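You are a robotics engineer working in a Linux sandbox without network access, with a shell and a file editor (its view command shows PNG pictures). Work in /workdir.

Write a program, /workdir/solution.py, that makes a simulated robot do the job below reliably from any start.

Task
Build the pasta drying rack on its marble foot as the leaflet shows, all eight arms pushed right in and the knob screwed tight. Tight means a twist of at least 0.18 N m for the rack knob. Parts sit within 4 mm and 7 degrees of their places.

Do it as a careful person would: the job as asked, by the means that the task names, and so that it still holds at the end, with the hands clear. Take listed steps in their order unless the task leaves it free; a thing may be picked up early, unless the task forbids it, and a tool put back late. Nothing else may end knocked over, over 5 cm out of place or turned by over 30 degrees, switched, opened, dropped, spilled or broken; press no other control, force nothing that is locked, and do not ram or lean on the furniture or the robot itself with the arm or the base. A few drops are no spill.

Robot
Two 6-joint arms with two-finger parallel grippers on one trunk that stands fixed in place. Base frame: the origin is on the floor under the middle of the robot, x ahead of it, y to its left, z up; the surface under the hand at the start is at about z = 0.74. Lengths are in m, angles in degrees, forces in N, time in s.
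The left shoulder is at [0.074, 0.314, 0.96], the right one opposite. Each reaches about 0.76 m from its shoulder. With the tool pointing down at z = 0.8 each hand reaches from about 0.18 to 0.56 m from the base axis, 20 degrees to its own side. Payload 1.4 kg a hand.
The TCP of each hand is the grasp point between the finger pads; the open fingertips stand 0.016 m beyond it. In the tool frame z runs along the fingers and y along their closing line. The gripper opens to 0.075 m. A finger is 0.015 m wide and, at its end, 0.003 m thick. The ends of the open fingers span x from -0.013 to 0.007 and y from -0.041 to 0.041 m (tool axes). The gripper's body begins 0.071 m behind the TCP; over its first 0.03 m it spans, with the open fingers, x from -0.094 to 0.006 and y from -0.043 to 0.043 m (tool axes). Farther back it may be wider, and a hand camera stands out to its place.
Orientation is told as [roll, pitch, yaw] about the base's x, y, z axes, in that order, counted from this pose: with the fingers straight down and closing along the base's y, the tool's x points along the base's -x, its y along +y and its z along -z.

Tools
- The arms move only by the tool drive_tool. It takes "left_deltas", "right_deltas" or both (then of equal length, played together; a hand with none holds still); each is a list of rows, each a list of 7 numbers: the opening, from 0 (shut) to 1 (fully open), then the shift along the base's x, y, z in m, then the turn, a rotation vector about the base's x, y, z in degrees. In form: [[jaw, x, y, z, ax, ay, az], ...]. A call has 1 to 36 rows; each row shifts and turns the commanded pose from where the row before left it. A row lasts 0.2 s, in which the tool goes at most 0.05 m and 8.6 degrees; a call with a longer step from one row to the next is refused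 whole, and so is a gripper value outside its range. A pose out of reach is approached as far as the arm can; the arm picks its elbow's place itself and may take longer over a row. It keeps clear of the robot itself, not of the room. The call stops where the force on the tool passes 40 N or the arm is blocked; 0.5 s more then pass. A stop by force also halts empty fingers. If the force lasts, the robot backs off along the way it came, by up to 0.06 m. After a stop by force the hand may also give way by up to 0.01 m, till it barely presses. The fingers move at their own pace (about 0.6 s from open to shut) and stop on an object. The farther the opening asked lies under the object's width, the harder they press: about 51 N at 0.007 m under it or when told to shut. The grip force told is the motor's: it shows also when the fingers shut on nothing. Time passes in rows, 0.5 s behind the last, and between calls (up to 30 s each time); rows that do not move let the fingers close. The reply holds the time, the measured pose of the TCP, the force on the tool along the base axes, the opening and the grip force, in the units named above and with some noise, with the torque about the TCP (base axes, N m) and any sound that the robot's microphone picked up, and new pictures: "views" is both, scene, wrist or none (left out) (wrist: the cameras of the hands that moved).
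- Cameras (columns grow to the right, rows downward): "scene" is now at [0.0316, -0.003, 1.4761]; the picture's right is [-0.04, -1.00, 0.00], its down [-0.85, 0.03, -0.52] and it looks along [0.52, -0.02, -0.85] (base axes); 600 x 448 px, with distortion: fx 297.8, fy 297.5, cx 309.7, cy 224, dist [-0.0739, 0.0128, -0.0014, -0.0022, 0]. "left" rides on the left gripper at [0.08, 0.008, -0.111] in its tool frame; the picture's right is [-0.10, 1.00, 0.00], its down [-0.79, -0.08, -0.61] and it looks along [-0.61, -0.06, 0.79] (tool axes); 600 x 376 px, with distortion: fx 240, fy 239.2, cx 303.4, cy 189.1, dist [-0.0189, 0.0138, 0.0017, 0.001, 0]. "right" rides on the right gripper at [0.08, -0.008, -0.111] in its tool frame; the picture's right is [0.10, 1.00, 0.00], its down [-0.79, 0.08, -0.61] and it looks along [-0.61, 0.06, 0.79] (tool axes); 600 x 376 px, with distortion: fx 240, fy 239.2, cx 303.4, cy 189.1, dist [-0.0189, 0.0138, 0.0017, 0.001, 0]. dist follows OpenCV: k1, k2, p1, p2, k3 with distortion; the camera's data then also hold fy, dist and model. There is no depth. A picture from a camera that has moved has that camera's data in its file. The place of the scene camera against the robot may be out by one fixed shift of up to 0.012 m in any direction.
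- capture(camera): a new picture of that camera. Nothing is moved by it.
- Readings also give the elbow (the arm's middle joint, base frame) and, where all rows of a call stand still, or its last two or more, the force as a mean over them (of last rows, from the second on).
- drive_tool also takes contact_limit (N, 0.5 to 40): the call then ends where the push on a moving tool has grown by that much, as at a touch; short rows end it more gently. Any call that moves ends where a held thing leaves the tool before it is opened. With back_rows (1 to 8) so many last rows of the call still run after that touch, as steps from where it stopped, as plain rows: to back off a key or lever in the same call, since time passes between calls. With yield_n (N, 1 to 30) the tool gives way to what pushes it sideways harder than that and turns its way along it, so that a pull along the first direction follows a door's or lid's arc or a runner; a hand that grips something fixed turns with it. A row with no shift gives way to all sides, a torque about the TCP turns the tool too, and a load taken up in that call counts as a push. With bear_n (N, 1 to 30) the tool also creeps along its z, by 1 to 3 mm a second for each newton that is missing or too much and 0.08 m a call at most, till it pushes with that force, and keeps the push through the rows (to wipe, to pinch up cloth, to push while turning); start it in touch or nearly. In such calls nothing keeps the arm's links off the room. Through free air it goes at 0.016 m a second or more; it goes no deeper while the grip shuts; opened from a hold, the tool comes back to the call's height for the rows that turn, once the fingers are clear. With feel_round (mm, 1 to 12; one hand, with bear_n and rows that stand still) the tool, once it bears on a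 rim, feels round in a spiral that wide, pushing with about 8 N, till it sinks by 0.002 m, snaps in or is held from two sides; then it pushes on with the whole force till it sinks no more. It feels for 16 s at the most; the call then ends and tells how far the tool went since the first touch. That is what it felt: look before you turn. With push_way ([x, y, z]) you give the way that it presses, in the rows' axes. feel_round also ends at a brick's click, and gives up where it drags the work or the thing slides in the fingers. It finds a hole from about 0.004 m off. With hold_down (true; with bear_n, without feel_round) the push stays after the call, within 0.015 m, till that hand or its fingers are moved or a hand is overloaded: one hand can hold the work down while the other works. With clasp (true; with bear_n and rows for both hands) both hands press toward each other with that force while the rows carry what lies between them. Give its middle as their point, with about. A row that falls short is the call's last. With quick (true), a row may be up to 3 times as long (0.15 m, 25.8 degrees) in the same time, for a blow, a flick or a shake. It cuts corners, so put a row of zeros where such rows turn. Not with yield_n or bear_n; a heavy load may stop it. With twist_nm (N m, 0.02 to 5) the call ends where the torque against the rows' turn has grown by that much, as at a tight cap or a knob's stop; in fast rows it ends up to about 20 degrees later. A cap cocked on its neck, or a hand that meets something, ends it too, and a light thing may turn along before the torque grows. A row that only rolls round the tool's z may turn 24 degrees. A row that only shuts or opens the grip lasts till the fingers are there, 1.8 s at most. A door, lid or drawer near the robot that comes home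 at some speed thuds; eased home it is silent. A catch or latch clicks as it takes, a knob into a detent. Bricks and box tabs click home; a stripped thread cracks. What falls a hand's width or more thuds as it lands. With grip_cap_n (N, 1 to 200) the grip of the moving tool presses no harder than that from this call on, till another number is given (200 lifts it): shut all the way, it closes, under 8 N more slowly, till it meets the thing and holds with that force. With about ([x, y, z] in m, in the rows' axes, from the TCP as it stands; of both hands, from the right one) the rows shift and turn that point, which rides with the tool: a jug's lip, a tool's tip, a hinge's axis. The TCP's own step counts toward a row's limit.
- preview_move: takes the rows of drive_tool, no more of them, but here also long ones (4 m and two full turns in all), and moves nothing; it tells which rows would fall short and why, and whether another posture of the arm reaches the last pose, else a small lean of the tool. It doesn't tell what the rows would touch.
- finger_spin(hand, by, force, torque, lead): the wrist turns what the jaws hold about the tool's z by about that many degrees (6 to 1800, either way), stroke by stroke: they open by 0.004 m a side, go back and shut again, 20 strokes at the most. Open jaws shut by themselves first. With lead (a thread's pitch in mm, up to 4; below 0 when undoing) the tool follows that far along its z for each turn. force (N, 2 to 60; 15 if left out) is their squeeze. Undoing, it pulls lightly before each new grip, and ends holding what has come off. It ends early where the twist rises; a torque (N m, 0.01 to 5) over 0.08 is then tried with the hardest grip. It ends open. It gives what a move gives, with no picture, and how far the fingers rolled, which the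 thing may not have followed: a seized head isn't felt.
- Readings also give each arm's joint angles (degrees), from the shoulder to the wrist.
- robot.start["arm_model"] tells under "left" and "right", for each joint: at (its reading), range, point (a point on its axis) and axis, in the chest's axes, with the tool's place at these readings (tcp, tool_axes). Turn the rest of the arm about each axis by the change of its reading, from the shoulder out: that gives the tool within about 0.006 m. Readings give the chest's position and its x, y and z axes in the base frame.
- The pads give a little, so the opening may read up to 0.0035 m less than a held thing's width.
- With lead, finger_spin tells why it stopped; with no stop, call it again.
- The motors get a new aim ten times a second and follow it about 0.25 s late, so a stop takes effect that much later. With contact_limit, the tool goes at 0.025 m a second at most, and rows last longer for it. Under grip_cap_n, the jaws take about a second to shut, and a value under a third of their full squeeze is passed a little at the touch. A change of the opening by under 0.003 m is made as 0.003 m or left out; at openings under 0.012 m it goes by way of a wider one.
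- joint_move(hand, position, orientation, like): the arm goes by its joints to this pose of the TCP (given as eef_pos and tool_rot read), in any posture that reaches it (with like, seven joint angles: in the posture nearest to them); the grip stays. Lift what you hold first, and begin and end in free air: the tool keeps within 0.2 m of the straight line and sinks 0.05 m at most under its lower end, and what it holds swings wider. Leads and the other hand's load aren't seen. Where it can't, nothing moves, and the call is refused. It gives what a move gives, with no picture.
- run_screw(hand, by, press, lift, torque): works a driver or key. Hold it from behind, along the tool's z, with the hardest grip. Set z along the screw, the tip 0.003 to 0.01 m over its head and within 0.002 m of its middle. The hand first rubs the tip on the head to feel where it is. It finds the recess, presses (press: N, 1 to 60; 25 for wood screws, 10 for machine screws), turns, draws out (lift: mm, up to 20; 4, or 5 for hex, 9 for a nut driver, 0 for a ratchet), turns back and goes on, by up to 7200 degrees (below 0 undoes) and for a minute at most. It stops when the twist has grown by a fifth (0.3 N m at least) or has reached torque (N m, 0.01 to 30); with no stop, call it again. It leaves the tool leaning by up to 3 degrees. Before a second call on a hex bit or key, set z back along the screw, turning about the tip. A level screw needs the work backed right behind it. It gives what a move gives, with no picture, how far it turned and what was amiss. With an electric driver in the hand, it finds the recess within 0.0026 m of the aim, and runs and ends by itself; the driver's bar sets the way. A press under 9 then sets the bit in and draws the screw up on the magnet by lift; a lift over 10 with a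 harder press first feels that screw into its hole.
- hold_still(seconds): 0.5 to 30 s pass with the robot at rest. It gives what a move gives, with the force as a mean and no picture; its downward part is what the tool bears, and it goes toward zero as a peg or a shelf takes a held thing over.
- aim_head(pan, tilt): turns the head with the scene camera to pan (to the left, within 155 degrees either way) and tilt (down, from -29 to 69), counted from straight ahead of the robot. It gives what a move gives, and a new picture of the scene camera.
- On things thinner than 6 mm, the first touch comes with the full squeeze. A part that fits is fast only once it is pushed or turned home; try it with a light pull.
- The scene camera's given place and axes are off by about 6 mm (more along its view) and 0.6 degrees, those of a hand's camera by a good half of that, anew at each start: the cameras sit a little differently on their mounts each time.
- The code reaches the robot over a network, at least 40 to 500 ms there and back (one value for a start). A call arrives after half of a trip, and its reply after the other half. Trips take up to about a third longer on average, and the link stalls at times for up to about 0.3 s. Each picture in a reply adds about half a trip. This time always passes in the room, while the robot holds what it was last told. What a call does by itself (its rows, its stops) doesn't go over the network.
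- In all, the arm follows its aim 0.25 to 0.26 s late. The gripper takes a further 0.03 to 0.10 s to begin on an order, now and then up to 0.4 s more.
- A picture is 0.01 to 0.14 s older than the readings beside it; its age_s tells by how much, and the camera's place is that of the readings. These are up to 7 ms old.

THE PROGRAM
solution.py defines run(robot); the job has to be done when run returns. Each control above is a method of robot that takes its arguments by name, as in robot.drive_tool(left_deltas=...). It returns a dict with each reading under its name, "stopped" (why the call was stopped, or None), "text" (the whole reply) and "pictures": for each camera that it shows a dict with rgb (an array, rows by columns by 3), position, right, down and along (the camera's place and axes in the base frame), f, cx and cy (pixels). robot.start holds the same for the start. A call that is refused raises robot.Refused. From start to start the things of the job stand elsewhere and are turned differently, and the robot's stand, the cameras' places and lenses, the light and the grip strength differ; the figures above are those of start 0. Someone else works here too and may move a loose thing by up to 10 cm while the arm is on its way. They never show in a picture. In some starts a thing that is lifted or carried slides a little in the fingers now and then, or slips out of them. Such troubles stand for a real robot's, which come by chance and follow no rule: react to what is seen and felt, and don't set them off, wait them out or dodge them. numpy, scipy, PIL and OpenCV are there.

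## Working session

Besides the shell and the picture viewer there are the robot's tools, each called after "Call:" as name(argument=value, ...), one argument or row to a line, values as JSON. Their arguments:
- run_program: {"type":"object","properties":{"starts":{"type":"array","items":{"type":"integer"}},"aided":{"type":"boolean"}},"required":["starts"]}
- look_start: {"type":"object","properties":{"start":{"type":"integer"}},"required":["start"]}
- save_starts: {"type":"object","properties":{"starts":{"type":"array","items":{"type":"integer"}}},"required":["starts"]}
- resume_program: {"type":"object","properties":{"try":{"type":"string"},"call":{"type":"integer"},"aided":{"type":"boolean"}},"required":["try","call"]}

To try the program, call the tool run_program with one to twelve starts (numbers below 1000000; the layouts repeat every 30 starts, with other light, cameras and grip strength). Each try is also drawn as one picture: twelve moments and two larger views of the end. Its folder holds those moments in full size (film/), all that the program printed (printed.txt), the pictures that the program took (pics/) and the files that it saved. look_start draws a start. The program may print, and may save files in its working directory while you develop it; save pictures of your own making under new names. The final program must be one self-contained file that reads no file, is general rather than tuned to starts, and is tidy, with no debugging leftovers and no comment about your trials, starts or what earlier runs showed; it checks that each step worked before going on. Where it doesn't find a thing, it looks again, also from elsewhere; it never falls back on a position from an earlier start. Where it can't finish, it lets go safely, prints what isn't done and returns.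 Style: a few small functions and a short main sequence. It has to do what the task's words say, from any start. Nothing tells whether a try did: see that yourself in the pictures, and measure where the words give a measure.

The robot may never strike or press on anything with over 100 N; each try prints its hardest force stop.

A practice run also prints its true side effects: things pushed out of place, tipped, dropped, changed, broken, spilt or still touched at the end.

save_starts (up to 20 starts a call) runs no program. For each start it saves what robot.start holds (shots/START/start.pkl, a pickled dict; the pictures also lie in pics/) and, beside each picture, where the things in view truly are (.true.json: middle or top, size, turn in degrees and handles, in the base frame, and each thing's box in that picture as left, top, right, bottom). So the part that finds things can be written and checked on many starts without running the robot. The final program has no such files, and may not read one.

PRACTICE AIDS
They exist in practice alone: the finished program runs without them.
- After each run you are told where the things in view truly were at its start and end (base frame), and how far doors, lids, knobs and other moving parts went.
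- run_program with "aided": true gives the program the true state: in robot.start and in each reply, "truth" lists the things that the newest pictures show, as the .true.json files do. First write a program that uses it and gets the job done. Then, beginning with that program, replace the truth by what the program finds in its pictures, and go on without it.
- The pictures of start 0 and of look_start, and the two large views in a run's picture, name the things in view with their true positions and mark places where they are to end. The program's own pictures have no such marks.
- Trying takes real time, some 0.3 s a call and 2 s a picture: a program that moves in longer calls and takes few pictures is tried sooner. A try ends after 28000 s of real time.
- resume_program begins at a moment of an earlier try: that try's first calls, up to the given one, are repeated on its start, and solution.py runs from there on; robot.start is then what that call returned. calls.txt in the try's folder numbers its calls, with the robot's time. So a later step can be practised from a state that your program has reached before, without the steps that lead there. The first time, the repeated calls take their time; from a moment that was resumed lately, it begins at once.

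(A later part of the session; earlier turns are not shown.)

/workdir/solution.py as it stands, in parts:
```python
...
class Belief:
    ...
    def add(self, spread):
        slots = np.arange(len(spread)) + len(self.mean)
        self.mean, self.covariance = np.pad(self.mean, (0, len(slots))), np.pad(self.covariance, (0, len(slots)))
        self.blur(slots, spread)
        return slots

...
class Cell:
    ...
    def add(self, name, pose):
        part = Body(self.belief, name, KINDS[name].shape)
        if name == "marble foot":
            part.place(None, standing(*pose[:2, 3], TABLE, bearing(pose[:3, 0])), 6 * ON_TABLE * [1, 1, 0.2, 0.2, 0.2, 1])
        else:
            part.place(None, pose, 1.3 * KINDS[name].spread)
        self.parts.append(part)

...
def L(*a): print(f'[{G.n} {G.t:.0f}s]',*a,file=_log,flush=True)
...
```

```bash
cd /workdir && cat src/a_geom.py src/c_parts.py src/d_arm.py src/e_belief.py src/f_find.py
```

```text
from contextlib import suppress
from itertools import product

import cv2
import numpy as np
from scipy.spatial import ConvexHull
from scipy.spatial.distance import cdist
from scipy.spatial.transform import Rotation

# ---------------------------------------------------------------- geometry

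X, Y, Z = np.eye(3)
TOOL_DOWN = np.diag([-1.0, 1.0, -1.0])


def unit(v):
    v = np.asarray(v, float)
    return v / np.maximum(np.linalg.norm(v, axis=-1, keepdims=True), 1e-12)


def turn(vector):
    """Rotation matrix of a rotation vector in degrees."""
    return cv2.Rodrigues(np.radians(np.asarray(vector, float)))[0]


def turn_of(matrix):
    return Rotation.from_matrix(matrix[:3, :3]).as_rotvec(degrees=True)


def frame(position=(0, 0, 0), rotation=None):
    pose = np.eye(4)
    pose[:3, 3] = position
    if rotation is not None:
        pose[:3, :3] = rotation
    return pose


def standing(x, y, z, yaw):
    return frame((x, y, z), turn(Z * yaw))


def inv(pose):
    return frame(-pose[:3, :3].T @ pose[:3, 3], pose[:3, :3].T)


def carry(pose, points):
    return np.asarray(points) @ pose[:3, :3].T + pose[:3, 3]


def nudged(pose, step):
    """The pose shifted by step[:3] and turned about its origin by step[3:], in the outer axes."""
    return frame(pose[:3, 3] + step[:3], turn(step[3:]) @ pose[:3, :3])


def step_between(a, b):
    return np.r_[b[:3, 3] - a[:3, 3], turn_of(b[:3, :3] @ a[:3, :3].T)]


def bearing(vector):
    return float(np.degrees(np.arctan2(vector[1], vector[0])))


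def heading(angle):
    return turn(Z * angle) @ X


def wrap(angle, period=360.0):
    return (angle + period / 2) % period - period / 2


# ---------------------------------------------------------------- shapes


class Shape:
    """Points along the edges of a thing, the convex solids it is made of, and the corners of the wooden ones.

    An edge row holds: point, direction, the normals of its two faces, roundness, material."""

    size_doubt, spacing = 0.004, 1.0

    def __init__(self, edges, solids=(), corners=()):
        self.edges, self.solids, self.corners = edges, list(solids), list(corners)

    def __add__(self, other):
        return Shape(np.vstack([self.edges, other.edges]), self.solids + other.solids, self.corners + other.corners)

    def at(self, pose):
        edges = self.edges.copy()
        edges[:, :12] = (edges[:, :12].reshape(-1, 3) @ pose[:3, :3].T).reshape(-1, 12)
        edges[:, :3] += pose[:3, 3]
        return Shape(edges, [planes @ inv(pose) for planes in self.solids], [carry(pose, c) for c in self.corners])

    def only(self, keep):
        return Shape(self.edges[keep(self.edges[:, :3])], self.solids)


WOOD, STONE, BORE = range(3)


def ring(sides, width, bevel=0.0):
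    """Corners of a regular polygon, given its width across flats; a bevel cuts its corners off."""
    angle = (np.arange(sides) + 0.5) * 2 * np.pi / sides
    corners = np.c_[np.cos(angle), np.sin(angle), np.zeros(sides)] * width / 2 / np.cos(np.pi / sides)
    if not bevel:
        return corners
    cut = [corners + bevel * unit(np.roll(corners, k, 0) - corners) for k in (1, -1)]
    return np.stack(cut, 1).reshape(-1, 3)


def edge_rows(a, b, face, other, rounded, material, step):
    count = max(1, round(np.linalg.norm(b - a) / step))
    points = a + np.outer((np.arange(count) + 0.5) / count, b - a)
    return np.c_[points, np.tile(np.r_[unit(b - a), face, other, rounded, material], (count, 1))]


def hull_planes(points):
    return np.unique(ConvexHull(points).equations.round(6), axis=0)


def loft(sides, levels, material=WOOD, step=0.002, bevel=0.0):
    """A convex body along z, from (height, width) levels. Blunt edges show only in its outline."""
    rings = [ring(sides, width, bevel) + Z * z for z, width in levels]
    count = len(rings[0])
    faces = [np.tile(-Z, (count, 1))]
    faces += [unit(np.cross(np.roll(a, -1, 0) - a, b - a)) for a, b in zip(rings, rings[1:])]
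    faces += [np.tile(Z, (count, 1))]
    rows = []
    for k, corners in enumerate(rings):
        for i in range(count):
            below, above = faces[k][i], faces[k + 1][i]
            rows.append(edge_rows(corners[i], corners[(i + 1) % count], below, above,
                                  below @ above > 0.6, material, step))
            if k:
                rows.append(edge_rows(rings[k - 1][i], corners[i], faces[k][i - 1], below,
                                      sides > 8 or bevel > 0, material, step))
    corners = np.vstack(rings)
    return Shape(np.vstack(rows), [hull_planes(corners)], [corners] * (material == WOOD))


def opening(sides, width, pose, step=0.002):
    """The rim of a hole in the face whose outward normal is the pose's z."""
    corners = ring(sides, width)
    rows = [edge_rows(a, b, Z, Z, False, BORE, step) for a, b in zip(corners, np.roll(corners, -1, 0))]
    return Shape(np.vstack(rows)).at(pose)
# ---------------------------------------------------------------- the parts of the rack (m)

TABLE, BOARD_TOP = 0.74, 0.748
PLATE_TOP, SOCKET_FLOOR, BLOCK_TOP = 0.024, 0.025, 0.052
TENON, SHOULDER, SPINDLE_TOP, POST_TOP = 0.0285, 0.1625, 0.262, 0.283
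HUB_FACE, ARM_END, HOLE_DEPTH = 0.030, 0.080, 0.018
THREAD_PITCH = 0.00125
ALONG_X = frame(rotation=turn(Y * 90))


def hub_shape(hole_angle):
    shape = loft(8, [(-0.015, 0.0602), (0.015, 0.0602)]) + opening(4, 0.0149, frame(Z * 0.015))
    for k in range(4):
        shape += opening(16, 0.013, standing(0, 0, 0, hole_angle + 90 * k) @ frame(X * HUB_FACE) @ ALONG_X)
    return shape


FOOT = (loft(4, [(0, 0.15), (PLATE_TOP, 0.15)], STONE, 0.004, 0.0022)
        + loft(4, [(PLATE_TOP, 0.056), (BLOCK_TOP, 0.056)]) + opening(4, 0.021, frame(Z * BLOCK_TOP)))
POST = (loft(4, [(0, 0.0164), (0.003, 0.02), (TENON, 0.02)])
        + loft(4, [(TENON, 0.028), (SHOULDER, 0.028)], bevel=0.0009)
        + loft(4, [(SHOULDER, 0.014), (SPINDLE_TOP - 0.004, 0.014), (SPINDLE_TOP, 0.0094)])
        + loft(16, [(SPINDLE_TOP, 0.008), (POST_TOP, 0.008)]))
POST.size_doubt = 0.02
LIGHT_HUB, DARK_HUB = hub_shape(0), hub_shape(45)
SPACER = loft(32, [(-0.02, 0.034), (0.02, 0.034)]) + opening(24, 0.0205, frame(Z * 0.02))
WASHER = loft(32, [(-0.004, 0.044), (0.004, 0.044)]) + opening(12, 0.0092, frame(Z * 0.004))
KNOB = loft(24, [(-0.015, 0.0336), (0.002, 0.0336), (0.008, 0.0305), (0.0125, 0.021), (0.015, 0.007)])
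DOWEL = loft(24, [(-ARM_END, 0.009), (0.0015 - ARM_END, 0.012), (ARM_END - 0.0015, 0.012), (ARM_END, 0.009)],
             step=0.003).at(ALONG_X)
FREE_END = DOWEL.only(lambda points: points[:, 0] < 0.016 - ARM_END)
FREE_END.spacing = 0.4


class Kind:
    """A kind of part: its shape and hue, and the (pose, yaws) in which it may be found resting."""

    def __init__(self, shape, rests, spread=(6, 6, 5, 4, 4, 5), count=1, dark=False, turns=1, level=0.0, ends=()):
        self.shape, self.rests, self.count, self.dark = shape, rests, count, dark
        self.spread = np.divide(spread, [1000, 1000, 1000, 1, 1, 1])
        self.turns, self.level, self.ends = turns, level, np.reshape(ends, (-1, 3))


def upright(height, *yaws):
    return frame(Z * (0.745 + height / 2)), yaws or (0,)


def on_side(width, yaws, middle=0.0):
    return frame(Z * (0.745 + width / 2)) @ ALONG_X @ frame(-Z * middle), yaws


KINDS = {
    "marble foot": Kind(FOOT, [(frame(Z * TABLE), range(0, 90, 10))], (7, 7, 5, 0.7, 0.7, 6), turns=4, level=0.785),
    "rack post": Kind(POST, [on_side(0.045, range(0, 360, 5), 0.12)], (8, 8, 7, 2, 2, 2.5), turns=2),
    "light hub": Kind(LIGHT_HUB, [upright(0.03, *range(0, 90, 15))], turns=6),
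    "dark hub": Kind(DARK_HUB, [upright(0.03, *range(0, 90, 15))], dark=True, turns=6),
    "wooden spacer": Kind(SPACER, [upright(0.04)]),
    "wooden washer": Kind(WASHER, [upright(0.02)]),
    "rack knob": Kind(KNOB, [upright(0.03)], dark=True),
    "rack arm": Kind(DOWEL, [(frame(Z * 0.758), range(0, 180, 4))], (6, 6, 6, 2, 2, 2), count=8,
                     ends=[X * 0.093, X * -0.093])}
# ---------------------------------------------------------------- an arm's build

UPPER_ARM, FOREARM, WRIST_LINK = np.array([0, 0, 0.264]), np.array([0.245, 0, 0.06]), 0.074
WRIST_TO_TCP = np.array([0.044, 0, 0.166])
JOINT_RANGE = np.array([[-140, 140], [-88, 118], [-88, 85], [-88, 88], [-88, 88], [-118, 118]], float)
JOINT_AXES = (Z, Y, Y, Y, Z, X)
LINKS = (0.02 * X, UPPER_ARM, FOREARM, WRIST_LINK * X, 0 * X, turn(Y * 90) @ WRIST_TO_TCP)
FULL_GAP = 0.075
HAND_CAMERA = np.array([0.085, 0, -0.12])
STAND = np.array([[1, 0, 0, -0.17], [0, 0, 1, -0.862], [0, 1, 0, -0.435], [0, -1, 0, -0.435]])


def shoulder(side):
    return np.array([0.06, 0.3 * side, 0.96])


def linkage(joints, side):
    """The tool's pose, with a point on each joint's axis and those axes."""
    rotation, points, axes = np.eye(3), [shoulder(side)], []
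    for angle, axis, link in zip(joints, JOINT_AXES, LINKS):
        axes.append(rotation @ axis)
        rotation = rotation @ turn(axis * angle)
        points.append(points[-1] + rotation @ link)
    return frame(points[-1], rotation @ ALONG_X[:3, :3]), np.array(points[:-1]), np.array(axes)


def joints_for(pose, side):
    """Joint angles for a tool pose, and the degrees to spare to the nearest limit (below 0: out of reach)."""
    wrist = carry(pose, -WRIST_TO_TCP) - shoulder(side)
    swing = bearing(wrist)
    back = turn(Z * -swing)
    tool = back @ pose[:3, :3] @ ALONG_X[:3, :3].T
    pitch, yaw = np.degrees([np.arctan2(-tool[2, 0], tool[0, 0]), np.arcsin(np.clip(tool[1, 0], -1, 1))])
    roll = np.degrees(np.arctan2(-tool[1, 2], tool[1, 1]))
    far, _, high = back @ wrist - LINKS[0] - turn(Y * pitch) @ LINKS[3]
    span, upper, fore = np.hypot(far, high), UPPER_ARM[2], np.linalg.norm(FOREARM)
    cosines = [(upper ** 2 + span ** 2 - fore ** 2) / (2 * upper * span),
               (span ** 2 - upper ** 2 - fore ** 2) / (2 * upper * fore)]
    lift, bend = np.degrees(np.arccos(np.clip(cosines, -1, 1)))
    lean, elbow = bearing((high, far)) - lift, bend - bearing(FOREARM[::-2])
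    joints = np.array([swing, lean, elbow, wrap(pitch - lean - elbow), yaw, roll])
    spare = np.minimum(joints - JOINT_RANGE[:, 0], JOINT_RANGE[:, 1] - joints).min()
    return joints, min(spare, (upper + fore - span - 0.002) * 1000)


def beads(a, b, radius, spacing=1.0):
    count = int(np.ceil(np.linalg.norm(np.subtract(b, a)) / radius / spacing)) + 1
    return np.c_[np.linspace(a, b, count), np.full(count, radius)]


FINGER = np.vstack([beads((0.007 - r, r, z), (far + r, r, z), r, 1.3) for z, far, r in (
    (0.014, -0.001, 0.002), (0.010, -0.005, 0.0025), (0.005, -0.009, 0.003), (0.0, -0.014, 0.004),
    (-0.006, -0.022, 0.005), (-0.013, -0.032, 0.0065), (-0.021, -0.046, 0.009), (-0.032, -0.075, 0.012))])
PALM = np.vstack([beads((x, -0.048, -0.064), (x, 0.048, -0.064), 0.021) for x in (-0.012, -0.044, -0.076)]
                 + [beads((-0.044, 0, -0.09), (-0.044, 0, -0.18), 0.033)])


def hand_balls(gap, side):
    """Balls (x, y, z, radius) that fill the gripper and its camera, in the tool's frame."""
    finger = FINGER + [0, gap / 2, 0, 0]
    camera = HAND_CAMERA + Y * 0.008 * side
    return np.vstack([finger, finger * [1, -1, 1, 1], PALM, beads(camera, (-0.01, 0, -0.1), 0.01), [*camera, 0.022]])


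def link_balls(joints, side):
    _, points, axes = linkage(joints, side)
    knuckle = points[2] + 0.06 * unit(turn(axes[2] * -76) @ (points[3] - points[2]))
    return np.vstack([beads(points[1], points[2], 0.045), beads(knuckle, points[3], 0.043),
                      beads(points[4], points[4] + 0.045 * axes[4], 0.034)])


def column_balls(side):
    return beads(shoulder(side) - Z * 0.09, shoulder(side) + Z * 0.02, 0.068)


def room_between(balls, others):
    return (cdist(balls[:, :3], others[:, :3]) - others[:, 3] - balls[:, 3:]).min()


def moved(balls, pose):
    return np.c_[carry(pose, balls[:, :3]), balls[:, 3]]
# ---------------------------------------------------------------- what is known about arms, cameras and parts


def spreads(shift, tilt):
    """Six spreads from those of a shift (mm) and a turn (degrees), each one number or three."""
    return np.r_[np.ones(3) * shift / 1000, np.ones(3) * tilt]


ON_TABLE = spreads(np.array([1.5, 1.5, 0.3]), np.array([0.1, 0.1, 1.0]))


class Belief:
    """All the small unknown errors, with their joint covariance: a Kalman filter."""

    def __init__(self):
        self.mean, self.covariance = np.zeros(0), np.zeros((0, 0))

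    def add(self, spread):
        slots = np.arange(len(spread)) + len(self.mean)
        self.mean, self.covariance = np.pad(self.mean, (0, len(slots))), np.pad(self.covariance, (0, len(slots)))
        self.blur(slots, spread)
        return slots

    def blur(self, slots, spread, keep=1.0):
        """Keeps only that share of what is known about the slots, and adds doubt."""
        self.mean[slots] *= keep
        self.covariance[slots] *= keep
        self.covariance[:, slots] *= keep
        self.covariance[slots, slots] += np.square(spread)

    def doubt(self, pose_of, slots):
        """The root of a pose's covariance, and how the errors follow a step along its columns."""
        pose, rates = pose_of(), np.zeros((6, len(self.mean)))
        for slot in slots:
            self.mean[slot] += 1e-5
            rates[:, slot] = step_between(pose, pose_of()) / 1e-5
            self.mean[slot] -= 1e-5
        root = np.linalg.cholesky(rates @ self.covariance @ rates.T + np.diag(spreads(0.15, 0.1) ** 2))
        return root, np.linalg.solve(root, rates @ self.covariance).T

    def learn(self, gain, fit):
        self.mean += gain @ fit.x
        self.covariance -= gain @ (np.eye(6) - fit.covariance) @ gain.T


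class Body:
    """Something that rests on or is held by another body (or the room), at a pose known only roughly."""

    def __init__(self, belief, name, shape=None):
        self.belief, self.name, self.shape = belief, name, shape
        self.own = belief.add(np.zeros(6))
        self.holder = self.pivot = self.rest = self.slack = None

    def place(self, holder, pose, spread, about=None):
        """The spread is in the holder's axes, about the body's origin or the given point of the holder."""
        local = pose if holder is None else inv(holder.pose) @ pose
        self.holder, self.pivot = holder, frame(local[:3, 3] if about is None else about)
        self.rest, self.slack = inv(self.pivot) @ local, spread
        self.jostle()

    def jostle(self):
        """Forgets where it is within the slack of its place."""
        self.belief.blur(self.own, self.slack, keep=0)

    def loosen(self, spread):
        self.belief.blur(self.own, spread)

    @property
    def pose(self):
        local = nudged(self.pivot, self.belief.mean[self.own]) @ self.rest
        return local if self.holder is None else self.holder.pose @ local

    @property
    def position(self):
        return self.pose[:3, 3]

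    @property
    def offset(self):
        """How far it is from where it was placed, in its holder's axes."""
        return self.belief.mean[self.own][:3]

    @property
    def slots(self):
        return set(self.own) | (set() if self.holder is None else self.holder.slots)

    def rides_on(self, other):
        return self is other or (isinstance(self.holder, Body) and self.holder.rides_on(other)) or self.holder is other


class Arm:
    """An arm as read and as it truly stands: its joints are offset and sag, and some play is left over."""

    PLAY = spreads(1.6, 0.35)

    def __init__(self, belief, name, start):
        self.belief, self.name, self.side = belief, name, 1 if name == "left" else -1
        self.flaws = belief.add(np.r_[np.full(6, 1.5), 0.3, 0.4, 1.0, 1.0, spreads(3, 0.3)])
        self.play = belief.add(self.PLAY)
        self.slots = set(self.flaws) | set(self.play)
        self.read, self.jaw, self.load, self.width, self.taken_at = None, 1.0, None, 0.0, None
        self.take_readings(start)
        self.camera = Body(belief, name)
        self.camera.place(self, Picture(start["pictures"][name]).pose, spreads(2.5, 0.3))

    def take_readings(self, reply):
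        self.gap = reply[self.name + "_finger_gap"]
        rotation = Rotation.from_euler("xyz", reply[self.name + "_tool_rot"], degrees=True).as_matrix()
        read = frame(reply[self.name + "_eef_pos"], rotation @ TOOL_DOWN)
        if self.read is not None:
            step = step_between(self.read, read)
            keep = np.exp(-np.linalg.norm(step[:3]) / 0.25 - np.linalg.norm(step[3:]) / 70)
            self.belief.blur(self.play, self.PLAY * np.sqrt(1 - keep ** 2), keep)
        self.read, self.effects = read, self.flaw_effects(read)

    def flaw_effects(self, read):
        """How each flaw shifts and turns the tool at this reading."""
        _, points, axes = linkage(joints_for(read, self.side)[0], self.side)
        joints = np.vstack([np.cross(np.radians(axes), read[:3, 3] - points).T, axes.T])
        weights = np.array([1.2, 1.0, 0.4, 0.4, 1.0])[:, None] * -9.8 * Z
        centres = np.array([points[1:3].mean(0), points[2:4].mean(0), *points[3:5], carry(read, (-0.044, 0, -0.1))])
        loads = [axes[j] @ np.cross(centres[k:] - points[j], weights[k:]).sum(0)
                 for j, k in ((1, 0), (2, 1), (3, 3), (4, 4))]
        stand = np.eye(6)
        stand[:3, 3:] = np.cross(np.radians(np.eye(3)), read[:3, 3] - points[0]).T
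        return np.c_[joints, joints[:, 1:5] * loads, stand]

    def unsettle(self, share):
        """Allows for more play than usual."""
        self.belief.blur(self.play, share * self.PLAY)

    def error(self, effects):
        return effects @ self.belief.mean[self.flaws] + self.belief.mean[self.play]

    @property
    def pose(self):
        return nudged(self.read, self.error(self.effects))

    def reading_for(self, pose):
        read = pose
        for _ in range(3):
            read = nudged(pose, -self.error(self.flaw_effects(read)))
        return read

    def balls(self):
        hand = moved(hand_balls(self.gap, self.side), self.pose)
        return np.vstack([hand, link_balls(joints_for(self.pose, self.side)[0], self.side)])
# ---------------------------------------------------------------- finding parts on the table

GRID = np.stack(np.meshgrid(np.arange(0.15, 0.93, 0.003), np.arange(-0.8, 0.8, 0.003), indexing="ij"), -1)


def from_above(picture, camera_pose, image, height):
    """A map of the picture, laid out on the grid at that height."""
    points = carry(inv(camera_pose), np.dstack([GRID, np.full(GRID.shape[:2], height)]))
    pixels = picture.pixels(points)
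    return sample(image, pixels) * (picture.inside(pixels) & (points[..., 2] > 0.03))


def table_top(picture, camera_pose):
    """Which cells of the grid are over the table."""
    green = cv2.erode((from_above(picture, camera_pose, picture.table, TABLE) > 0.7).astype(np.uint8), np.ones((3, 3)))
    largest = max(cv2.findContours(green, cv2.RETR_EXTERNAL, cv2.CHAIN_APPROX_SIMPLE)[0], key=cv2.contourArea)
    return cv2.fillConvexPoly(0 * green, cv2.convexHull(largest), 1) > 0


def band(region, near, far):
    """The cells that lie between near and far outside a region."""
    distance = cv2.distanceTransform((~region).astype(np.uint8), cv2.DIST_L2, 3)
    return (distance > near) & (distance <= far)


def stencil(shape):
    """Weights that answer to a shape's cross-section at height 0, with nothing around it."""
    steps = np.arange(-1, 1.0001, 0.003 / (reach := 0.003 * (np.abs(shape.edges[:, :2]).max() // 0.003 + 7))) * reach
    points = np.stack(np.meshgrid(steps, steps, [0], [1], indexing="ij"), -1)[:, :, 0, 0]
    inside = np.any([(points @ planes.T <= 0).all(2) for planes in shape.solids], 0)
    around = band(inside, 2, 5.5)
    return inside / inside.sum() - around / around.sum()


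def guesses(kind, picture, camera_pose, covered, where, count):
    """Poses at which uncovered wood of the right hue has about the outline of a resting part."""
    found = []
    for rest, yaws in kind.rests:
        level = max(rest[2, 3], kind.level)
        wood = from_above(picture, camera_pose, picture.woods[kind.dark] * ~covered, level)
        poses = [standing(0, 0, 0, yaw) @ rest for yaw in yaws]
        scores = np.array([cv2.filter2D(wood, -1, stencil(kind.shape.at(frame(-Z * level) @ pose))) for pose in poses])
        best = scores.max(0) * where
        peaks = np.argwhere((best == cv2.dilate(best, np.ones((9, 9)))) & (best > 0.15))
        for i, j in sorted(peaks, key=lambda peak: -best[tuple(peak)])[:count]:
            found += [frame((*GRID[i, j], 0)) @ poses[k] for k in np.argsort(-scores[:, i, j])[:kind.turns]]
    return found


def hue_match(kind, picture, pose, covered):
    """How much more of the part's wood there is in its silhouette than around it, from -1 to 1."""
    whole = picture.silhouette(kind.shape.at(pose).corners)
    inside, around = whole & ~covered, band(whole, 2, 6) & ~covered
    if min(inside.sum(), around.sum()) < 20 or inside.sum() < 0.5 * whole.sum():
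        return -1.0
    wood = picture.woods[kind.dark]
    runs_on = sample(wood, picture.pixels(carry(pose, kind.ends))).max() if len(kind.ends) else 0
    return wood[inside].mean() - (wood + 0.5 * picture.paper * (kind.shape is not FOOT))[around].mean() - 0.5 * runs_on


def sightings(kind, view, camera_pose, covered, where, count):
    """Fits of a kind of part to the likely places in a view."""
    back = inv(camera_pose)
    fits = [Fit(view, kind.shape, back @ pose, np.kron(np.eye(2), back[:3, :3]) * kind.spread)
            for pose in guesses(kind, view.picture, camera_pose, covered, where, count)]
    return [fit for fit in fits if fit.quality > 0.4]


def merit(kind, picture, fit, covered):
    return fit.quality + hue_match(kind, picture, fit.pose, covered) - 0.01 * fit.x @ fit.x
```

```bash
cd /workdir && cat src/b_vision.py; cat exp/harness.py exp/full.py; cat tmp/s.sh
```

```text
# ---------------------------------------------------------------- pictures


def blur(image, sigma):
    return cv2.GaussianBlur(image, (0, 0), sigma)


def ramp(values, low, high):
    return np.clip((values - low) / (high - low), 0, 1)


def sample(image, pixels, how=cv2.INTER_LINEAR):
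    grid = pixels.reshape(len(pixels), -1, 2).astype(np.float32)
    found = cv2.remap(image, grid, None, how, borderMode=cv2.BORDER_REPLICATE)
    return found.reshape(pixels.shape[:-1] + image.shape[2:])


class Picture:
    """A camera's picture, with maps of its materials. The green table gives the white balance."""

    def __init__(self, data, grey=None):
        axes = np.array([data["right"], data["down"], data["along"]]).T
        self.pose = frame(data["position"], Rotation.from_matrix(axes).as_matrix())
        self.focal = np.array([data["f"], data.get("fy", data["f"])], float)
        self.centre = np.array([data["cx"], data["cy"]], float) - 0.5
        self.dist = np.array(data.get("dist", np.zeros(5)), float)
        self.rgb = np.asarray(data["rgb"]).astype(np.float32)
        self.size = np.array(self.rgb.shape[1::-1])
        self.light = self.rgb.mean(2)
        logs = np.log(blur(self.rgb, 0.7) + 12)
        tint = logs[..., :2] - logs[..., 1:]
        self.grey = self.white_balance(tint, grey)
        self.red, self.yellow = np.moveaxis(tint - self.grey, 2, 0)
        self.red = self.red + 0.13 * ramp(self.rgb[..., 0], 232, 248) * ramp(self.yellow, 0.06, 0.11)
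        self.wood = ramp(self.red + self.yellow, 0.12, 0.27) * ramp(self.red, -0.01, 0.04)
        self.table = ramp(self.red - 0.3 * self.yellow, -0.045, -0.105) * ramp(self.light, 15, 35)
        plain = (1 - self.wood) * (1 - self.table)
        dark = ramp(self.red - self.yellow, -0.06, 0.03)
        self.woods = self.wood * (1 - dark), self.wood * dark
        self.paper = plain * ramp(self.light, 120, 160)
        self.materials = {WOOD: self.wood, STONE: (1 - self.table) * ramp(self.light, 25, 55)}
        self.detail = np.dstack([0.17 * np.sqrt(self.light + 6), self.red, 0.7 * self.yellow])
        self.slopes = {}

    def white_balance(self, tint, known):
        lit = tint[::3, ::3][self.light[::3, ::3] > 70]
        limit = np.percentile(lit[:, 0], 20) if known is None else known[0] - 0.08
        table = lit[lit[:, 0] < limit]
        if known is not None and len(table) < 2500:
            return known
        return (np.median(table, 0) + [0.13, -0.05]).astype(np.float32)

    def pixels(self, points):
        """Where points given in the camera's frame appear."""
        flat = np.clip(points[..., :2] / np.maximum(points[..., 2:], 1e-3), -1.8, 1.8)
        x, y = flat[..., 0], flat[..., 1]
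        k1, k2, p1, p2, k3 = self.dist
        r2 = x * x + y * y
        radial = 1 + r2 * (k1 + r2 * (k2 + r2 * k3))
        bent = np.stack([x * radial + 2 * p1 * x * y + p2 * (r2 + 2 * x * x),
                         y * radial + 2 * p2 * x * y + p1 * (r2 + 2 * y * y)], -1)
        return bent * self.focal + self.centre

    def rays(self, pixels):
        """Directions, in the camera's frame, in which pixels look."""
        pixels = np.atleast_2d(np.asarray(pixels, float))
        rays = np.c_[(pixels - self.centre) / self.focal, np.ones(len(pixels))]
        for _ in range(12):
            rays[:, :2] += (pixels - self.pixels(rays)) / self.focal
        return rays

    def inside(self, pixels, margin=3):
        return np.all((pixels > margin) & (pixels < self.size - 1 - margin), -1)

    def silhouette(self, clouds):
        """The pixels that the convex hulls of these clouds of points (camera's frame) cover."""
        image = np.zeros(self.light.shape, np.uint8)
        for points in clouds:
            if points[:, 2].min() > 0.02:
                cv2.fillConvexPoly(image, cv2.convexHull((self.pixels(points) * 16).astype(np.int32)), 1, shift=4)
        return image > 0

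    def slope(self, material, scale):
        """Gradient of a material's map, and the strength of edges by direction, at a scale in pixels."""
        if (material, scale) not in self.slopes:
            image = blur(self.materials.get(material, 0 * self.wood), scale) * 2.5 * scale
            gy, gx = np.gradient(image)
            if scale not in self.slopes:
                dy, dx = np.gradient(blur(self.detail, 0.8), axis=(0, 1))
                tensor = np.dstack([(dx * dx).sum(2), (dx * dy).sum(2), (dy * dy).sum(2)])
                tensor /= tensor[..., :1] + tensor[..., 2:] + 0.04 ** 2
                self.slopes[scale] = blur(tensor, scale) * (0.6 + 0.4 * scale)
            self.slopes[material, scale] = np.dstack([gx, gy])
        return self.slopes[material, scale], self.slopes[scale]


# ---------------------------------------------------------------- fitting shapes to pictures


def hidden(points, solids):
    """Which points (camera's frame) lie behind one of the convex solids."""
    behind = np.zeros(len(points), bool)
    for planes in solids:
        near = planes[:, 3] + 0.0004
        far = points @ planes[:, :3].T + near
        cross = far / np.where(far == near, 1e-9, far - near)
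        enter = np.where((far > 0) & (near <= 0), cross, 0).max(1, initial=0)
        leave = np.where((far <= 0) & (near > 0), cross, 1).min(1, initial=1)
        behind |= (enter < leave) & ~((far > 0) & (near > 0)).any(1)
    return behind


def masked(points, balls):
    """Which points (camera's frame) lie in or behind one of the balls."""
    depth = np.linalg.norm(points, axis=1, keepdims=True)
    along = points / depth @ balls[:, :3].T
    nearest = np.clip(along, 0, depth)
    return ((balls[:, :3] ** 2).sum(1) - 2 * nearest * along + nearest ** 2 < balls[:, 3] ** 2).any(1)


class View:
    """A picture, with the solids and balls (camera's frame) that may hide a thing in it."""

    def __init__(self, picture, solids=(), balls=np.zeros((0, 4))):
        self.picture, self.solids, self.balls = picture, list(solids), balls


class Outline:
    """The edge points of a shape that a view should show, and how steps along root's columns move them."""

    def __init__(self, view, shape, pose, root, spacing=2.5):
        picture, shape = view.picture, shape.at(pose)
        points = shape.edges[:, :3]
        facing = [(shape.edges[:, k:k + 3] * points).sum(1) < 0 for k in (6, 9)]
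        border = facing[0] ^ facing[1]
        pixels = picture.pixels(points)
        seen = np.where(shape.edges[:, 12] > 0, border, facing[0] | facing[1]) & (points[:, 2] > 0.02)
        index = np.flatnonzero(seen & picture.inside(pixels))
        along = picture.pixels(points[index] + 1e-4 * shape.edges[index, 3:6]) - pixels[index]
        cells = np.c_[pixels[index] // spacing, np.arctan2(along[:, 1], along[:, 0]) % np.pi // 0.8, border[index]]
        kept = np.unique(cells @ [1e6, 1e2, 10, 1], return_index=True)[1]
        kept = kept[~masked(points[index[kept]], view.balls)]
        kept = kept[~hidden(points[index[kept]], shape.solids + view.solids)]
        edges, points = shape.edges[index[kept]], points[index[kept]]
        self.picture, self.pixels, self.border = picture, pixels[index[kept]], border[index[kept]]
        self.material = edges[:, 13].astype(int)
        outward = picture.pixels(points + 1e-4 * (edges[:, 6:9] + edges[:, 9:12])) - self.pixels
        self.normals = unit(along[kept])[:, ::-1] * [1, -1]
        self.normals *= np.where((outward * self.normals).sum(1) < 0, -1, 1)[:, None]
        moves = root[:3].T[:, None] + np.cross(np.radians(root[3:]).T[:, None], points - pose[:3, 3])
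        self.motion = np.moveaxis(picture.pixels(points + 0.01 * moves) - self.pixels, 0, 2) / 0.01
        self.rates = np.einsum("ij,ijk->ik", self.normals, self.motion)

    def __len__(self):
        return len(self.pixels)

    def match(self, steps, scale):
        """How well the outline, moved by each of the steps, lies on the picture's edges."""
        score = np.zeros(len(steps))
        for material in np.unique(self.material):
            own = self.material == material
            nx, ny = self.normals[own].T
            pixels = self.pixels[own] + np.moveaxis(self.motion[own] @ steps.T, 2, 0)
            slope, tensor = (sample(image, pixels) for image in self.picture.slope(material, scale))
            contrast = -(slope[..., 0] * nx + slope[..., 1] * ny) * self.border[own]
            edge = tensor[..., 0] * (nx * nx - 0.3) + 2 * tensor[..., 1] * nx * ny + tensor[..., 2] * (ny * ny - 0.3)
            score += (contrast + 0.6 * edge).sum(1)
        return score / len(self)

    def offsets(self, reach):
        """For each point: how far off the most fitting edge lies, how sure that is, and its drop in brightness."""
        picture, run = self.picture, np.arange(-reach - 2, reach + 2.1, 0.5)
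        line = self.pixels[:, None] + run[:, None] * self.normals[:, None]
        side = (self.normals[:, ::-1] * [1, -1])[:, None]
        profile = sum(sample(picture.detail, line + k * side, cv2.INTER_CUBIC) for k in (-1, 0, 1)) / 3
        strength = np.linalg.norm(profile[:, 5:-3] - profile[:, 3:-5], axis=2)
        merit = strength / (strength + 0.1) * np.exp(-0.7 * (run[4:-4] / reach) ** 2)
        for material in np.intersect1d(self.material, list(picture.materials)):
            own = (self.material == material) & self.border
            if own.any():
                share = sample(picture.materials[material], line[own])
                merit[own] *= (0.25 + 0.75 * share[:, :-8]) * (1 - 0.35 * share[:, 8:])
        peak = (strength[:, 1:-1] >= strength[:, :-2]) & (strength[:, 1:-1] > strength[:, 2:])
        best = (merit[:, 1:-1] * peak).argmax(1)
        rows = np.arange(len(best))
        a, b, c = (strength[rows, best + k] for k in range(3))
        offset = run[5:-5][best] + 0.25 * np.clip((a - c) / np.minimum(a - 2 * b + c, -1e-6), -1, 1)
        inner, outer = profile[rows, best + 1, 0] ** 2, profile[rows, best + 9, 0] ** 2
        return offset, ramp(b, 0.015, 0.09) * peak[rows, best], (inner - outer) / (inner + outer)


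class Fit:
    """Lays a shape onto a view, from an expected pose (camera's frame) that may be off by root @ x, x of unit spread.

    Gives x, its covariance, the pose, and the share of the outline that lies on edges."""

    GLARE = 0.84  # pixels by which the bright side of an edge spreads

    def __init__(self, view, shape, pose, root):
        self.view, self.shape, self.expected, self.root = view, shape, pose, root
        self.x, self.covariance, self.quality, self.count = np.zeros(6), np.eye(6), 0.0, 0
        self.search()
        for reach in (4, 3, 2, 2):
            self.settle(reach)

    @property
    def pose(self):
        return nudged(self.expected, self.root @ self.x)

    def outline(self, spacing):
        return Outline(self.view, self.shape, self.pose, self.root, spacing * self.shape.spacing)

    def search(self):
        """Coarse alignment: narrow a cloud of guesses down to where the outline lies on edges."""
        random, cloud = np.random.default_rng(0), np.eye(len(self.x))
        for _ in range(14):
            outline = self.outline(4)
            play = np.sqrt(((outline.rates @ cloud) ** 2).sum() / max(len(outline), 1))
            if play < 0.8:
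                return
            scale = min((1, 1.5, 2.5, 4, 6, 9), key=lambda s: abs(s - 0.4 * play))
            steps = random.standard_normal((700, len(self.x))) @ cloud.T
            score = outline.match(steps, scale) - 0.004 * ((self.x + steps) ** 2).sum(1)
            best = steps[np.argsort(-score)[:45]]
            self.x = self.x + best.mean(0)
            cloud = np.linalg.cholesky(np.cov(best.T) + 0.08 * cloud @ cloud.T + 1e-9 * np.eye(len(self.x)))

    def settle(self, reach):
        """Robust least squares, with some allowance for glare, a swollen outline, a shifted picture and a wrong size."""
        outline = self.outline(2.5)
        self.quality, self.count = 0.0, len(outline)
        if self.count < 6:
            return
        offset, sure, drop = outline.offsets(reach)
        offset -= self.GLARE * drop
        growth = ((outline.pixels - outline.pixels.mean(0)) * outline.normals).sum(1)
        rates = np.c_[outline.rates, 0.25 * drop, 0.2 * outline.border, 0.2 * outline.normals,
                      self.shape.size_doubt * growth]
        before, step = np.r_[self.x, np.zeros(5)], np.zeros(11)
        for _ in range(6):
            weight = sure / (1 + ((offset - rates @ step) / (0.25 * reach)) ** 2) ** 2 / (0.5 + self.count / 150)
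            covariance = np.linalg.inv((rates.T * weight) @ rates + np.eye(11))
            step = covariance @ (rates.T @ (weight * offset) - before)
        self.x, self.covariance = self.x + step[:6], covariance[:6, :6]
        self.quality = (sure * (np.abs(offset - rates @ step) < 0.8)).sum() / max(self.count, 20)
# ---- practice harness
import sys,time,pickle,types,traceback,os
np.set_printoptions(precision=1,suppress=True,linewidth=220)
_m=types.ModuleType('sol'); sys.modules['sol']=_m
for _k,_v in list(globals().items()):
    if isinstance(_v,type) and _v.__module__==__name__: _v.__module__='sol'; setattr(_m,_k,_v)
_log=open('log.txt','w'); _raw=open('raw.pkl','wb'); G=types.SimpleNamespace(n=0,truth=[],k=0,t=0,reply=None,pic=None)
def L(*a): print(f'[{G.n} {G.t:.0f}s]',*a,file=_log,flush=True)
def mm(s): return '('+' '.join('%.1f'%v for v in np.r_[np.asarray(s[:3])*1000])+(' | '+' '.join('%.1f'%v for v in s[3:]) if len(s)>3 else '')+')'
def true_pose(t):
    T=standing(*t['centre'],t['yaw'])
    if t['name']=='rack post': T=T@frame((0,0,0),turn(X*-90))@frame(-Z*0.1415)
    if t['name']=='marble foot': T=T@frame(-Z*0.026)
    return T
def centre_of(p): return carry(p.pose,Z*{'rack post':0.1415,'marble foot':0.026}.get(p.name,0))
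def truth_of(p):
    c=[t for t in G.truth if t['name']==p.name]
    return min(c,key=lambda t:np.linalg.norm(t['centre']-centre_of(p))) if c else None
def vs_truth(p):
    t=truth_of(p)
    return 'est-true '+mm(centre_of(p)-t['centre'])+' yaw %s tilt %s'%(t['yaw'],t['tilt']) if t else ''
G.depth={}
def depths():
    T={t['name']:t for t in G.truth}; out=[]
    for t in G.truth:
        if t['name']=='rack arm' and t['centre'][2]>0.85:
            n='dark hub' if t['centre'][2]>0.975 else 'light hub'; h=T.get(n); f=T.get('marble foot') or T.get('rack post')
            if h:
                v=np.subtract(t['centre'],h['centre'])*1000
                if np.linalg.norm(v)<104: out.append((n[0],round(bearing(v)),round(float(np.linalg.norm(v)),1)))
    s=' '.join('%s%d:%.1f'%o for o in sorted(out))
    if s and s!=G.depth: G.depth=s; L('DEPTH',s,[(n[:6],T[n]['yaw'],T[n]['tilt']) for n in ('marble foot','light hub','dark hub') if n in T])
class Spy:
    def __init__(s,r): s.r=r; s.start=r.start; s.Refused=r.Refused
    def __getattr__(s,n):
        f=getattr(s.r,n)
        def g(**k):
            G.n+=1; o=f(**k); G.reply=o; G.t=o.get('time',G.t)
            if o.get('pictures') and o.get('truth'): G.truth=o['truth']; depths()
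            if n!='capture':
                pickle.dump((G.n,n,k,{a:b for a,b in o.items() if a not in('pictures','truth')}),_raw); _raw.flush()
                d=''
                for h in('left','right'):
                    if h+'_deltas' in k:
                        a=np.array(k[h+'_deltas']); d+=f"{h[0].upper()} {len(a)}r {mm(a[:,1:].sum(0))} -> {mm(o[h+'_eef_pos']) if h+'_eef_pos' in o else ''} F{o.get(h+'_mean force',o.get(h+'_contact_force'))} T{o.get(h+'_torque')} gap {o.get(h+'_finger_gap')} "
                ex={a:np.round(b,2).tolist() for a,b in k.items() if 'deltas' not in a}
                snd=[l for l in o['text'].split('\n') if any(w in l.lower() for w in('sound','heard','felt','click','thud','crack','short'))]
                L('  ',n if n!='drive_tool' else '',d,ex or '',o.get('stopped') or '',snd or '')
            return o
        return g
_measure=Cell.measure
def measure(self,camera,picture,part,shape=None):
    before=inv(camera.pose)@part.pose; R=camera.pose[:3,:3]; view=self.view(camera,picture,part)
    res=_measure(self,camera,picture,part,shape); f=self.fit; s=step_between(before,f.pose); G.k+=1
    L(f'#{G.k} {camera.name} sees {part.name}: {res} q{f.quality:.2f} n{f.count} |x|{np.linalg.norm(f.x):.1f} step',mm(np.r_[R@s[:3],R@s[3:]]),vs_truth(part))
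    os.makedirs('m',exist_ok=True)
    pickle.dump((picture.rgb.astype(np.uint8),{k:getattr(picture,k) for k in('pose','focal','centre','dist','grey')},view.solids,view.balls,part.name,before,f.pose,f.root,camera.name,res),open(f'm/{G.k}.pkl','wb'))
    return res
Cell.measure=measure
def checkpoint(name,cell,*state):
    r=cell.robot; cell.robot=None; cell.fit=None
    pickle.dump((cell,state,G.n,G.k),open(f'cp_{name}.pkl','wb')); cell.robot=r; L('=== checkpoint',name,'call',G.n)
def restore(path,robot):
    cell,state,G.n,G.k=pickle.load(open(path,'rb')); cell.robot=Spy(robot)
    for p in cell.parts: p.shape=SHAPES[p.name]
    return cell,state
SHAPES={'marble foot':FOOT,'rack post':POST,'light hub':LIGHT_HUB,'dark hub':DARK_HUB,'wooden spacer':SPACER,'wooden washer':WASHER,'rack knob':KNOB,'rack arm':DOWEL}
def named(cell,n): return [p for p in cell.parts if p.name==n]
class Watchdog(BaseException): pass
def _alarm(*a): raise Watchdog()
real_run=run
def run(robot):
    import signal,threading
    signal.signal(signal.SIGALRM,_alarm); signal.alarm(globals().get('LIMIT',1500))
    t=threading.Timer(globals().get('LIMIT',1500)+60,lambda:os._exit(1)); t.daemon=True; t.start()
    try: main(robot)
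    except (Exception,Watchdog) as e:
        L(traceback.format_exc()); print('EXC',repr(e)[:150])

def true_report(cell):
    cell.picture(cell.head); T={t['name']:t for t in G.truth}; out=[]
    for t in G.truth:
        if t['name']=='rack arm' and t['centre'][2]>0.85:
            h=T.get('dark hub' if t['centre'][2]>0.975 else 'light hub')
            if h: v=np.subtract(t['centre'],h['centre'])*1000; out.append('%s r%.1f dz%.0f'%(h['name'][0],np.linalg.norm(v),v[2]))
    L('TRUE',out,[(n,T[n]['centre'],T[n]['tilt'],T[n]['yaw']) for n in SHAPES if n in T and n!='rack arm' and (T[n]['centre'][2]>0.85 or n=='marble foot')])

def steps(cell,first=0,last=99):
    for i,(title,step,*a) in enumerate(STEPS):
        if first<=i<=last:
            L('=== step',i,title); persist(cell,step,*a); checkpoint(str(i),cell)
    clear_hands(cell); true_report(cell); print('done')
LIMIT=5000
def main(robot): steps(Cell(Spy(robot)))
#!/bin/bash
# s.sh RUN [pattern]: key lines of each try of a run
for d in runs/$1_start*; do echo "#### $d"; grep -E "${2:-=== step|TROUBLE|line up|to go|seated|pushed|\] in |knob gap|check |TRUE|heard}" $d/log.txt | cut -c1-${3:-170}; done
```

```bash
cd /workdir && cat > build.py <<'EOF'
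"""build.py [experiment.py]: joins src/*.py (and a practice harness) into solution.py; without a harness the log lines are left out"""
import glob,sys
s='\n\n'.join(open(f).read() for f in sorted(glob.glob('/workdir/src/[a-z]_*.py')))
if not sys.argv[1:]:
    s=''.join(l for l in s.splitlines(True) if not l.strip().startswith('L(') and l.strip()!='self.fit = fit')
for f in sys.argv[1:]: s+='\n\n'+open(f).read()
open('/workdir/solution.py','w').write(s); compile(s,'s','exec')
EOF
python3 build.py && grep -nE '\bL\(|\bmm\(|vs_truth|G\.|traceback|truth' solution.py; wc solution.py; python3 -m pyflakes solution.py 2>&1 | head; python3 - <<'EOF'
import ast,re,builtins
src=open('/workdir/solution.py').read(); t=ast.parse(src)
defs=set(); 
for n in ast.walk(t):
    if isinstance(n,(ast.FunctionDef,ast.ClassDef)): defs.add(n.name)
for n in t.body:
    if isinstance(n,ast.Assign):
        for m in ast.walk(n):
            if isinstance(m,ast.Name) and isinstance(m.ctx,ast.Store): defs.add(m.id)
for d in sorted(defs):
    if len(re.findall(r'\b'+d+r'\b',src))<2: print('unused',d)
stored={m.id for m in ast.walk(t) if isinstance(m,ast.Name) and isinstance(m.ctx,ast.Store)}|defs|{a.arg for a in ast.walk(t) if isinstance(a,ast.arg)}|{(a.asname or a.name) for n in ast.walk(t) if isinstance(n,(ast.Import,ast.ImportFrom)) for a in n.names}|{n.name for n in ast.walk(t) if isinstance(n,ast.ExceptHandler)}
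print({m.id for m in ast.walk(t) if isinstance(m,ast.Name)}-stored-set(dir(builtins)))
print(max(len(l) for l in src.splitlines()), sum(len(l)>120 for l in src.splitlines()))
EOF
```

```text
 1734  9685 79792 solution.py
python3.13: No module named pyflakes
unused __add__
unused __iter__
unused __len__
set()
134 20
```

```bash
cd /workdir && for s in 300 301 302 303 304 305 306 307 308 310 312 319; do echo "## $s"; awk '/=== step 2/,/=== step 3/' runs/036_start$s/log.txt | grep -E 'line up|to go|seated|TROUBLE' | cut -c1-110; done; cat tmp/mem.log | tail -3
```

```text
## 300
[79 214s] line up (29.6 1.0) (0.3 0.4 0.4 | 0.3 -0.0 0.2)
[82 218s] to go 0.02 (24.2 0.3)
[87 223s] seated (0.0 -0.1 0.8)
## 301
[80 230s] line up (30.2 0.5) (0.2 -0.2 -0.2 | 0.0 -0.2 -0.1)
[83 234s] to go 0.02 (21.4 0.2)
[88 239s] seated (0.1 0.0 0.4)
## 302
[79 199s] line up (29.9 0.5) (-0.7 -0.2 0.1 | 0.1 -0.1 -0.1)
[82 202s] to go 0.02 (25.0 0.8)
[87 207s] seated (0.0 -0.0 1.2)
## 303
[77 201s] line up (30.7 0.1) (-0.4 -0.4 -0.7 | 0.2 -0.2 -0.1)
[80 204s] to go 0.02 (24.8 1.1)
[85 209s] seated (0.2 0.1 1.1)
## 304
[77 195s] line up (29.1 0.6) (0.0 -0.3 0.9 | 0.0 -0.3 0.2)
[80 198s] to go 0.02 (25.2 0.7)
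[81 200s] TROUBLE Trouble('the rack post caught on the way in') ['fit_post', 'lead_in']
[99 235s] line up (31.5 0.8) (-0.1 -0.2 -1.5 | -0.1 0.3 -0.0)
[102 239s] to go 0.02 (19.0 0.6)
[107 243s] seated (0.1 -0.1 0.9)
## 305
[90 260s] line up (31.2 1.4) (-1.3 -0.6 -1.2 | 0.1 0.0 0.0)
[102 284s] line up (33.4 1.5) (-1.5 -0.2 -3.4 | 0.1 -0.0 0.3)
[114 310s] line up (31.4 1.3) (-1.2 0.1 -1.4 | 0.0 0.1 0.1)
[117 314s] to go 0.02 (25.9 1.8)
[118 316s] TROUBLE Trouble('the rack post caught on the way in') ['fit_post', 'lead_in']
[138 364s] line up (28.5 0.7) (-0.3 0.6 1.5 | 0.0 -0.1 0.4)
[141 367s] to go 0.02 (19.3 1.0)
[146 372s] seated (0.0 0.0 1.0)
## 306
[80 214s] line up (30.1 2.7) (-1.4 -2.5 -0.1 | 0.1 -0.0 -0.2)
[92 238s] line up (29.6 1.1) (-0.4 -0.6 0.4 | -0.1 0.2 -0.1)
[104 261s] line up (28.4 1.0) (0.3 -0.7 1.6 | -0.1 -0.1 -0.1)
[107 264s] to go 0.02 (19.8 0.7)
[112 270s] seated (0.0 0.0 1.3)
## 307
[78 220s] line up (28.9 0.3) (0.6 0.0 1.1 | 0.0 0.2 0.2)
[81 223s] to go 0.02 (18.5 0.7)
[86 229s] seated (-0.1 -0.0 0.5)
## 308
[77 207s] line up (29.8 0.6) (0.1 0.1 0.1 | 0.2 -0.2 0.1)
[80 210s] to go 0.02 (25.5 1.9)
[81 213s] TROUBLE Trouble('the rack post caught on the way in') ['fit_post', 'lead_in']
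[101 260s] line up (28.6 0.3) (-0.3 0.1 1.4 | 0.0 -0.0 -0.1)
[104 264s] to go 0.02 (25.4 2.2)
[105 266s] TROUBLE Trouble('the rack post caught on the way in') ['fit_post', 'lead_in']
[125 313s] line up (30.7 0.6) (0.3 0.7 -0.7 | -0.0 0.2 -0.1)
[128 316s] to go 0.02 (26.9 3.1)
[129 319s] TROUBLE Trouble('the rack post caught on the way in') ['fit_post', 'lead_in']
[162 402s] line up (29.9 0.7) (0.2 -0.3 0.1 | -0.0 -0.2 -0.1)
[165 405s] to go 0.02 (19.8 1.0)
[170 410s] seated (0.0 -0.1 1.1)
## 310
[76 181s] line up (30.3 1.5) (-0.2 -1.1 -0.3 | -0.2 -0.0 -0.3)
[88 199s] line up (31.3 0.6) (-0.3 0.6 -1.3 | -0.1 -0.1 0.1)
[91 202s] to go 0.02 (25.6 1.6)
[92 204s] TROUBLE Trouble('the rack post caught on the way in') ['fit_post', 'lead_in']
[110 235s] line up (28.7 0.8) (0.5 -0.1 1.3 | -0.1 -0.2 0.0)
[113 238s] to go 0.02 (25.0 0.9)
[118 243s] seated (-0.1 0.1 0.7)
## 312
[80 200s] line up (31.4 0.8) (0.2 -0.5 -1.4 | -0.2 0.0 -0.2)
[83 203s] to go 0.02 (24.9 1.0)
[88 209s] seated (-0.2 0.1 0.7)
## 319
[81 239s] line up (30.8 2.1) (-1.2 -2.4 -0.8 | 0.2 -0.3 -0.2)
[93 264s] line up (29.7 0.6) (0.2 -0.1 0.3 | -0.1 -0.1 -0.1)
[96 268s] to go 0.02 (20.4 1.3)
[101 273s] seated (-0.0 -0.0 0.9)
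07:34:37 Mem: 3984 1421 2114 13 744 2563 0.09
07:36:37 Mem: 3984 480 2970 13 829 3503 0.04
07:38:37 Mem: 3984 433 2634 13 1212 3550 0.21
```

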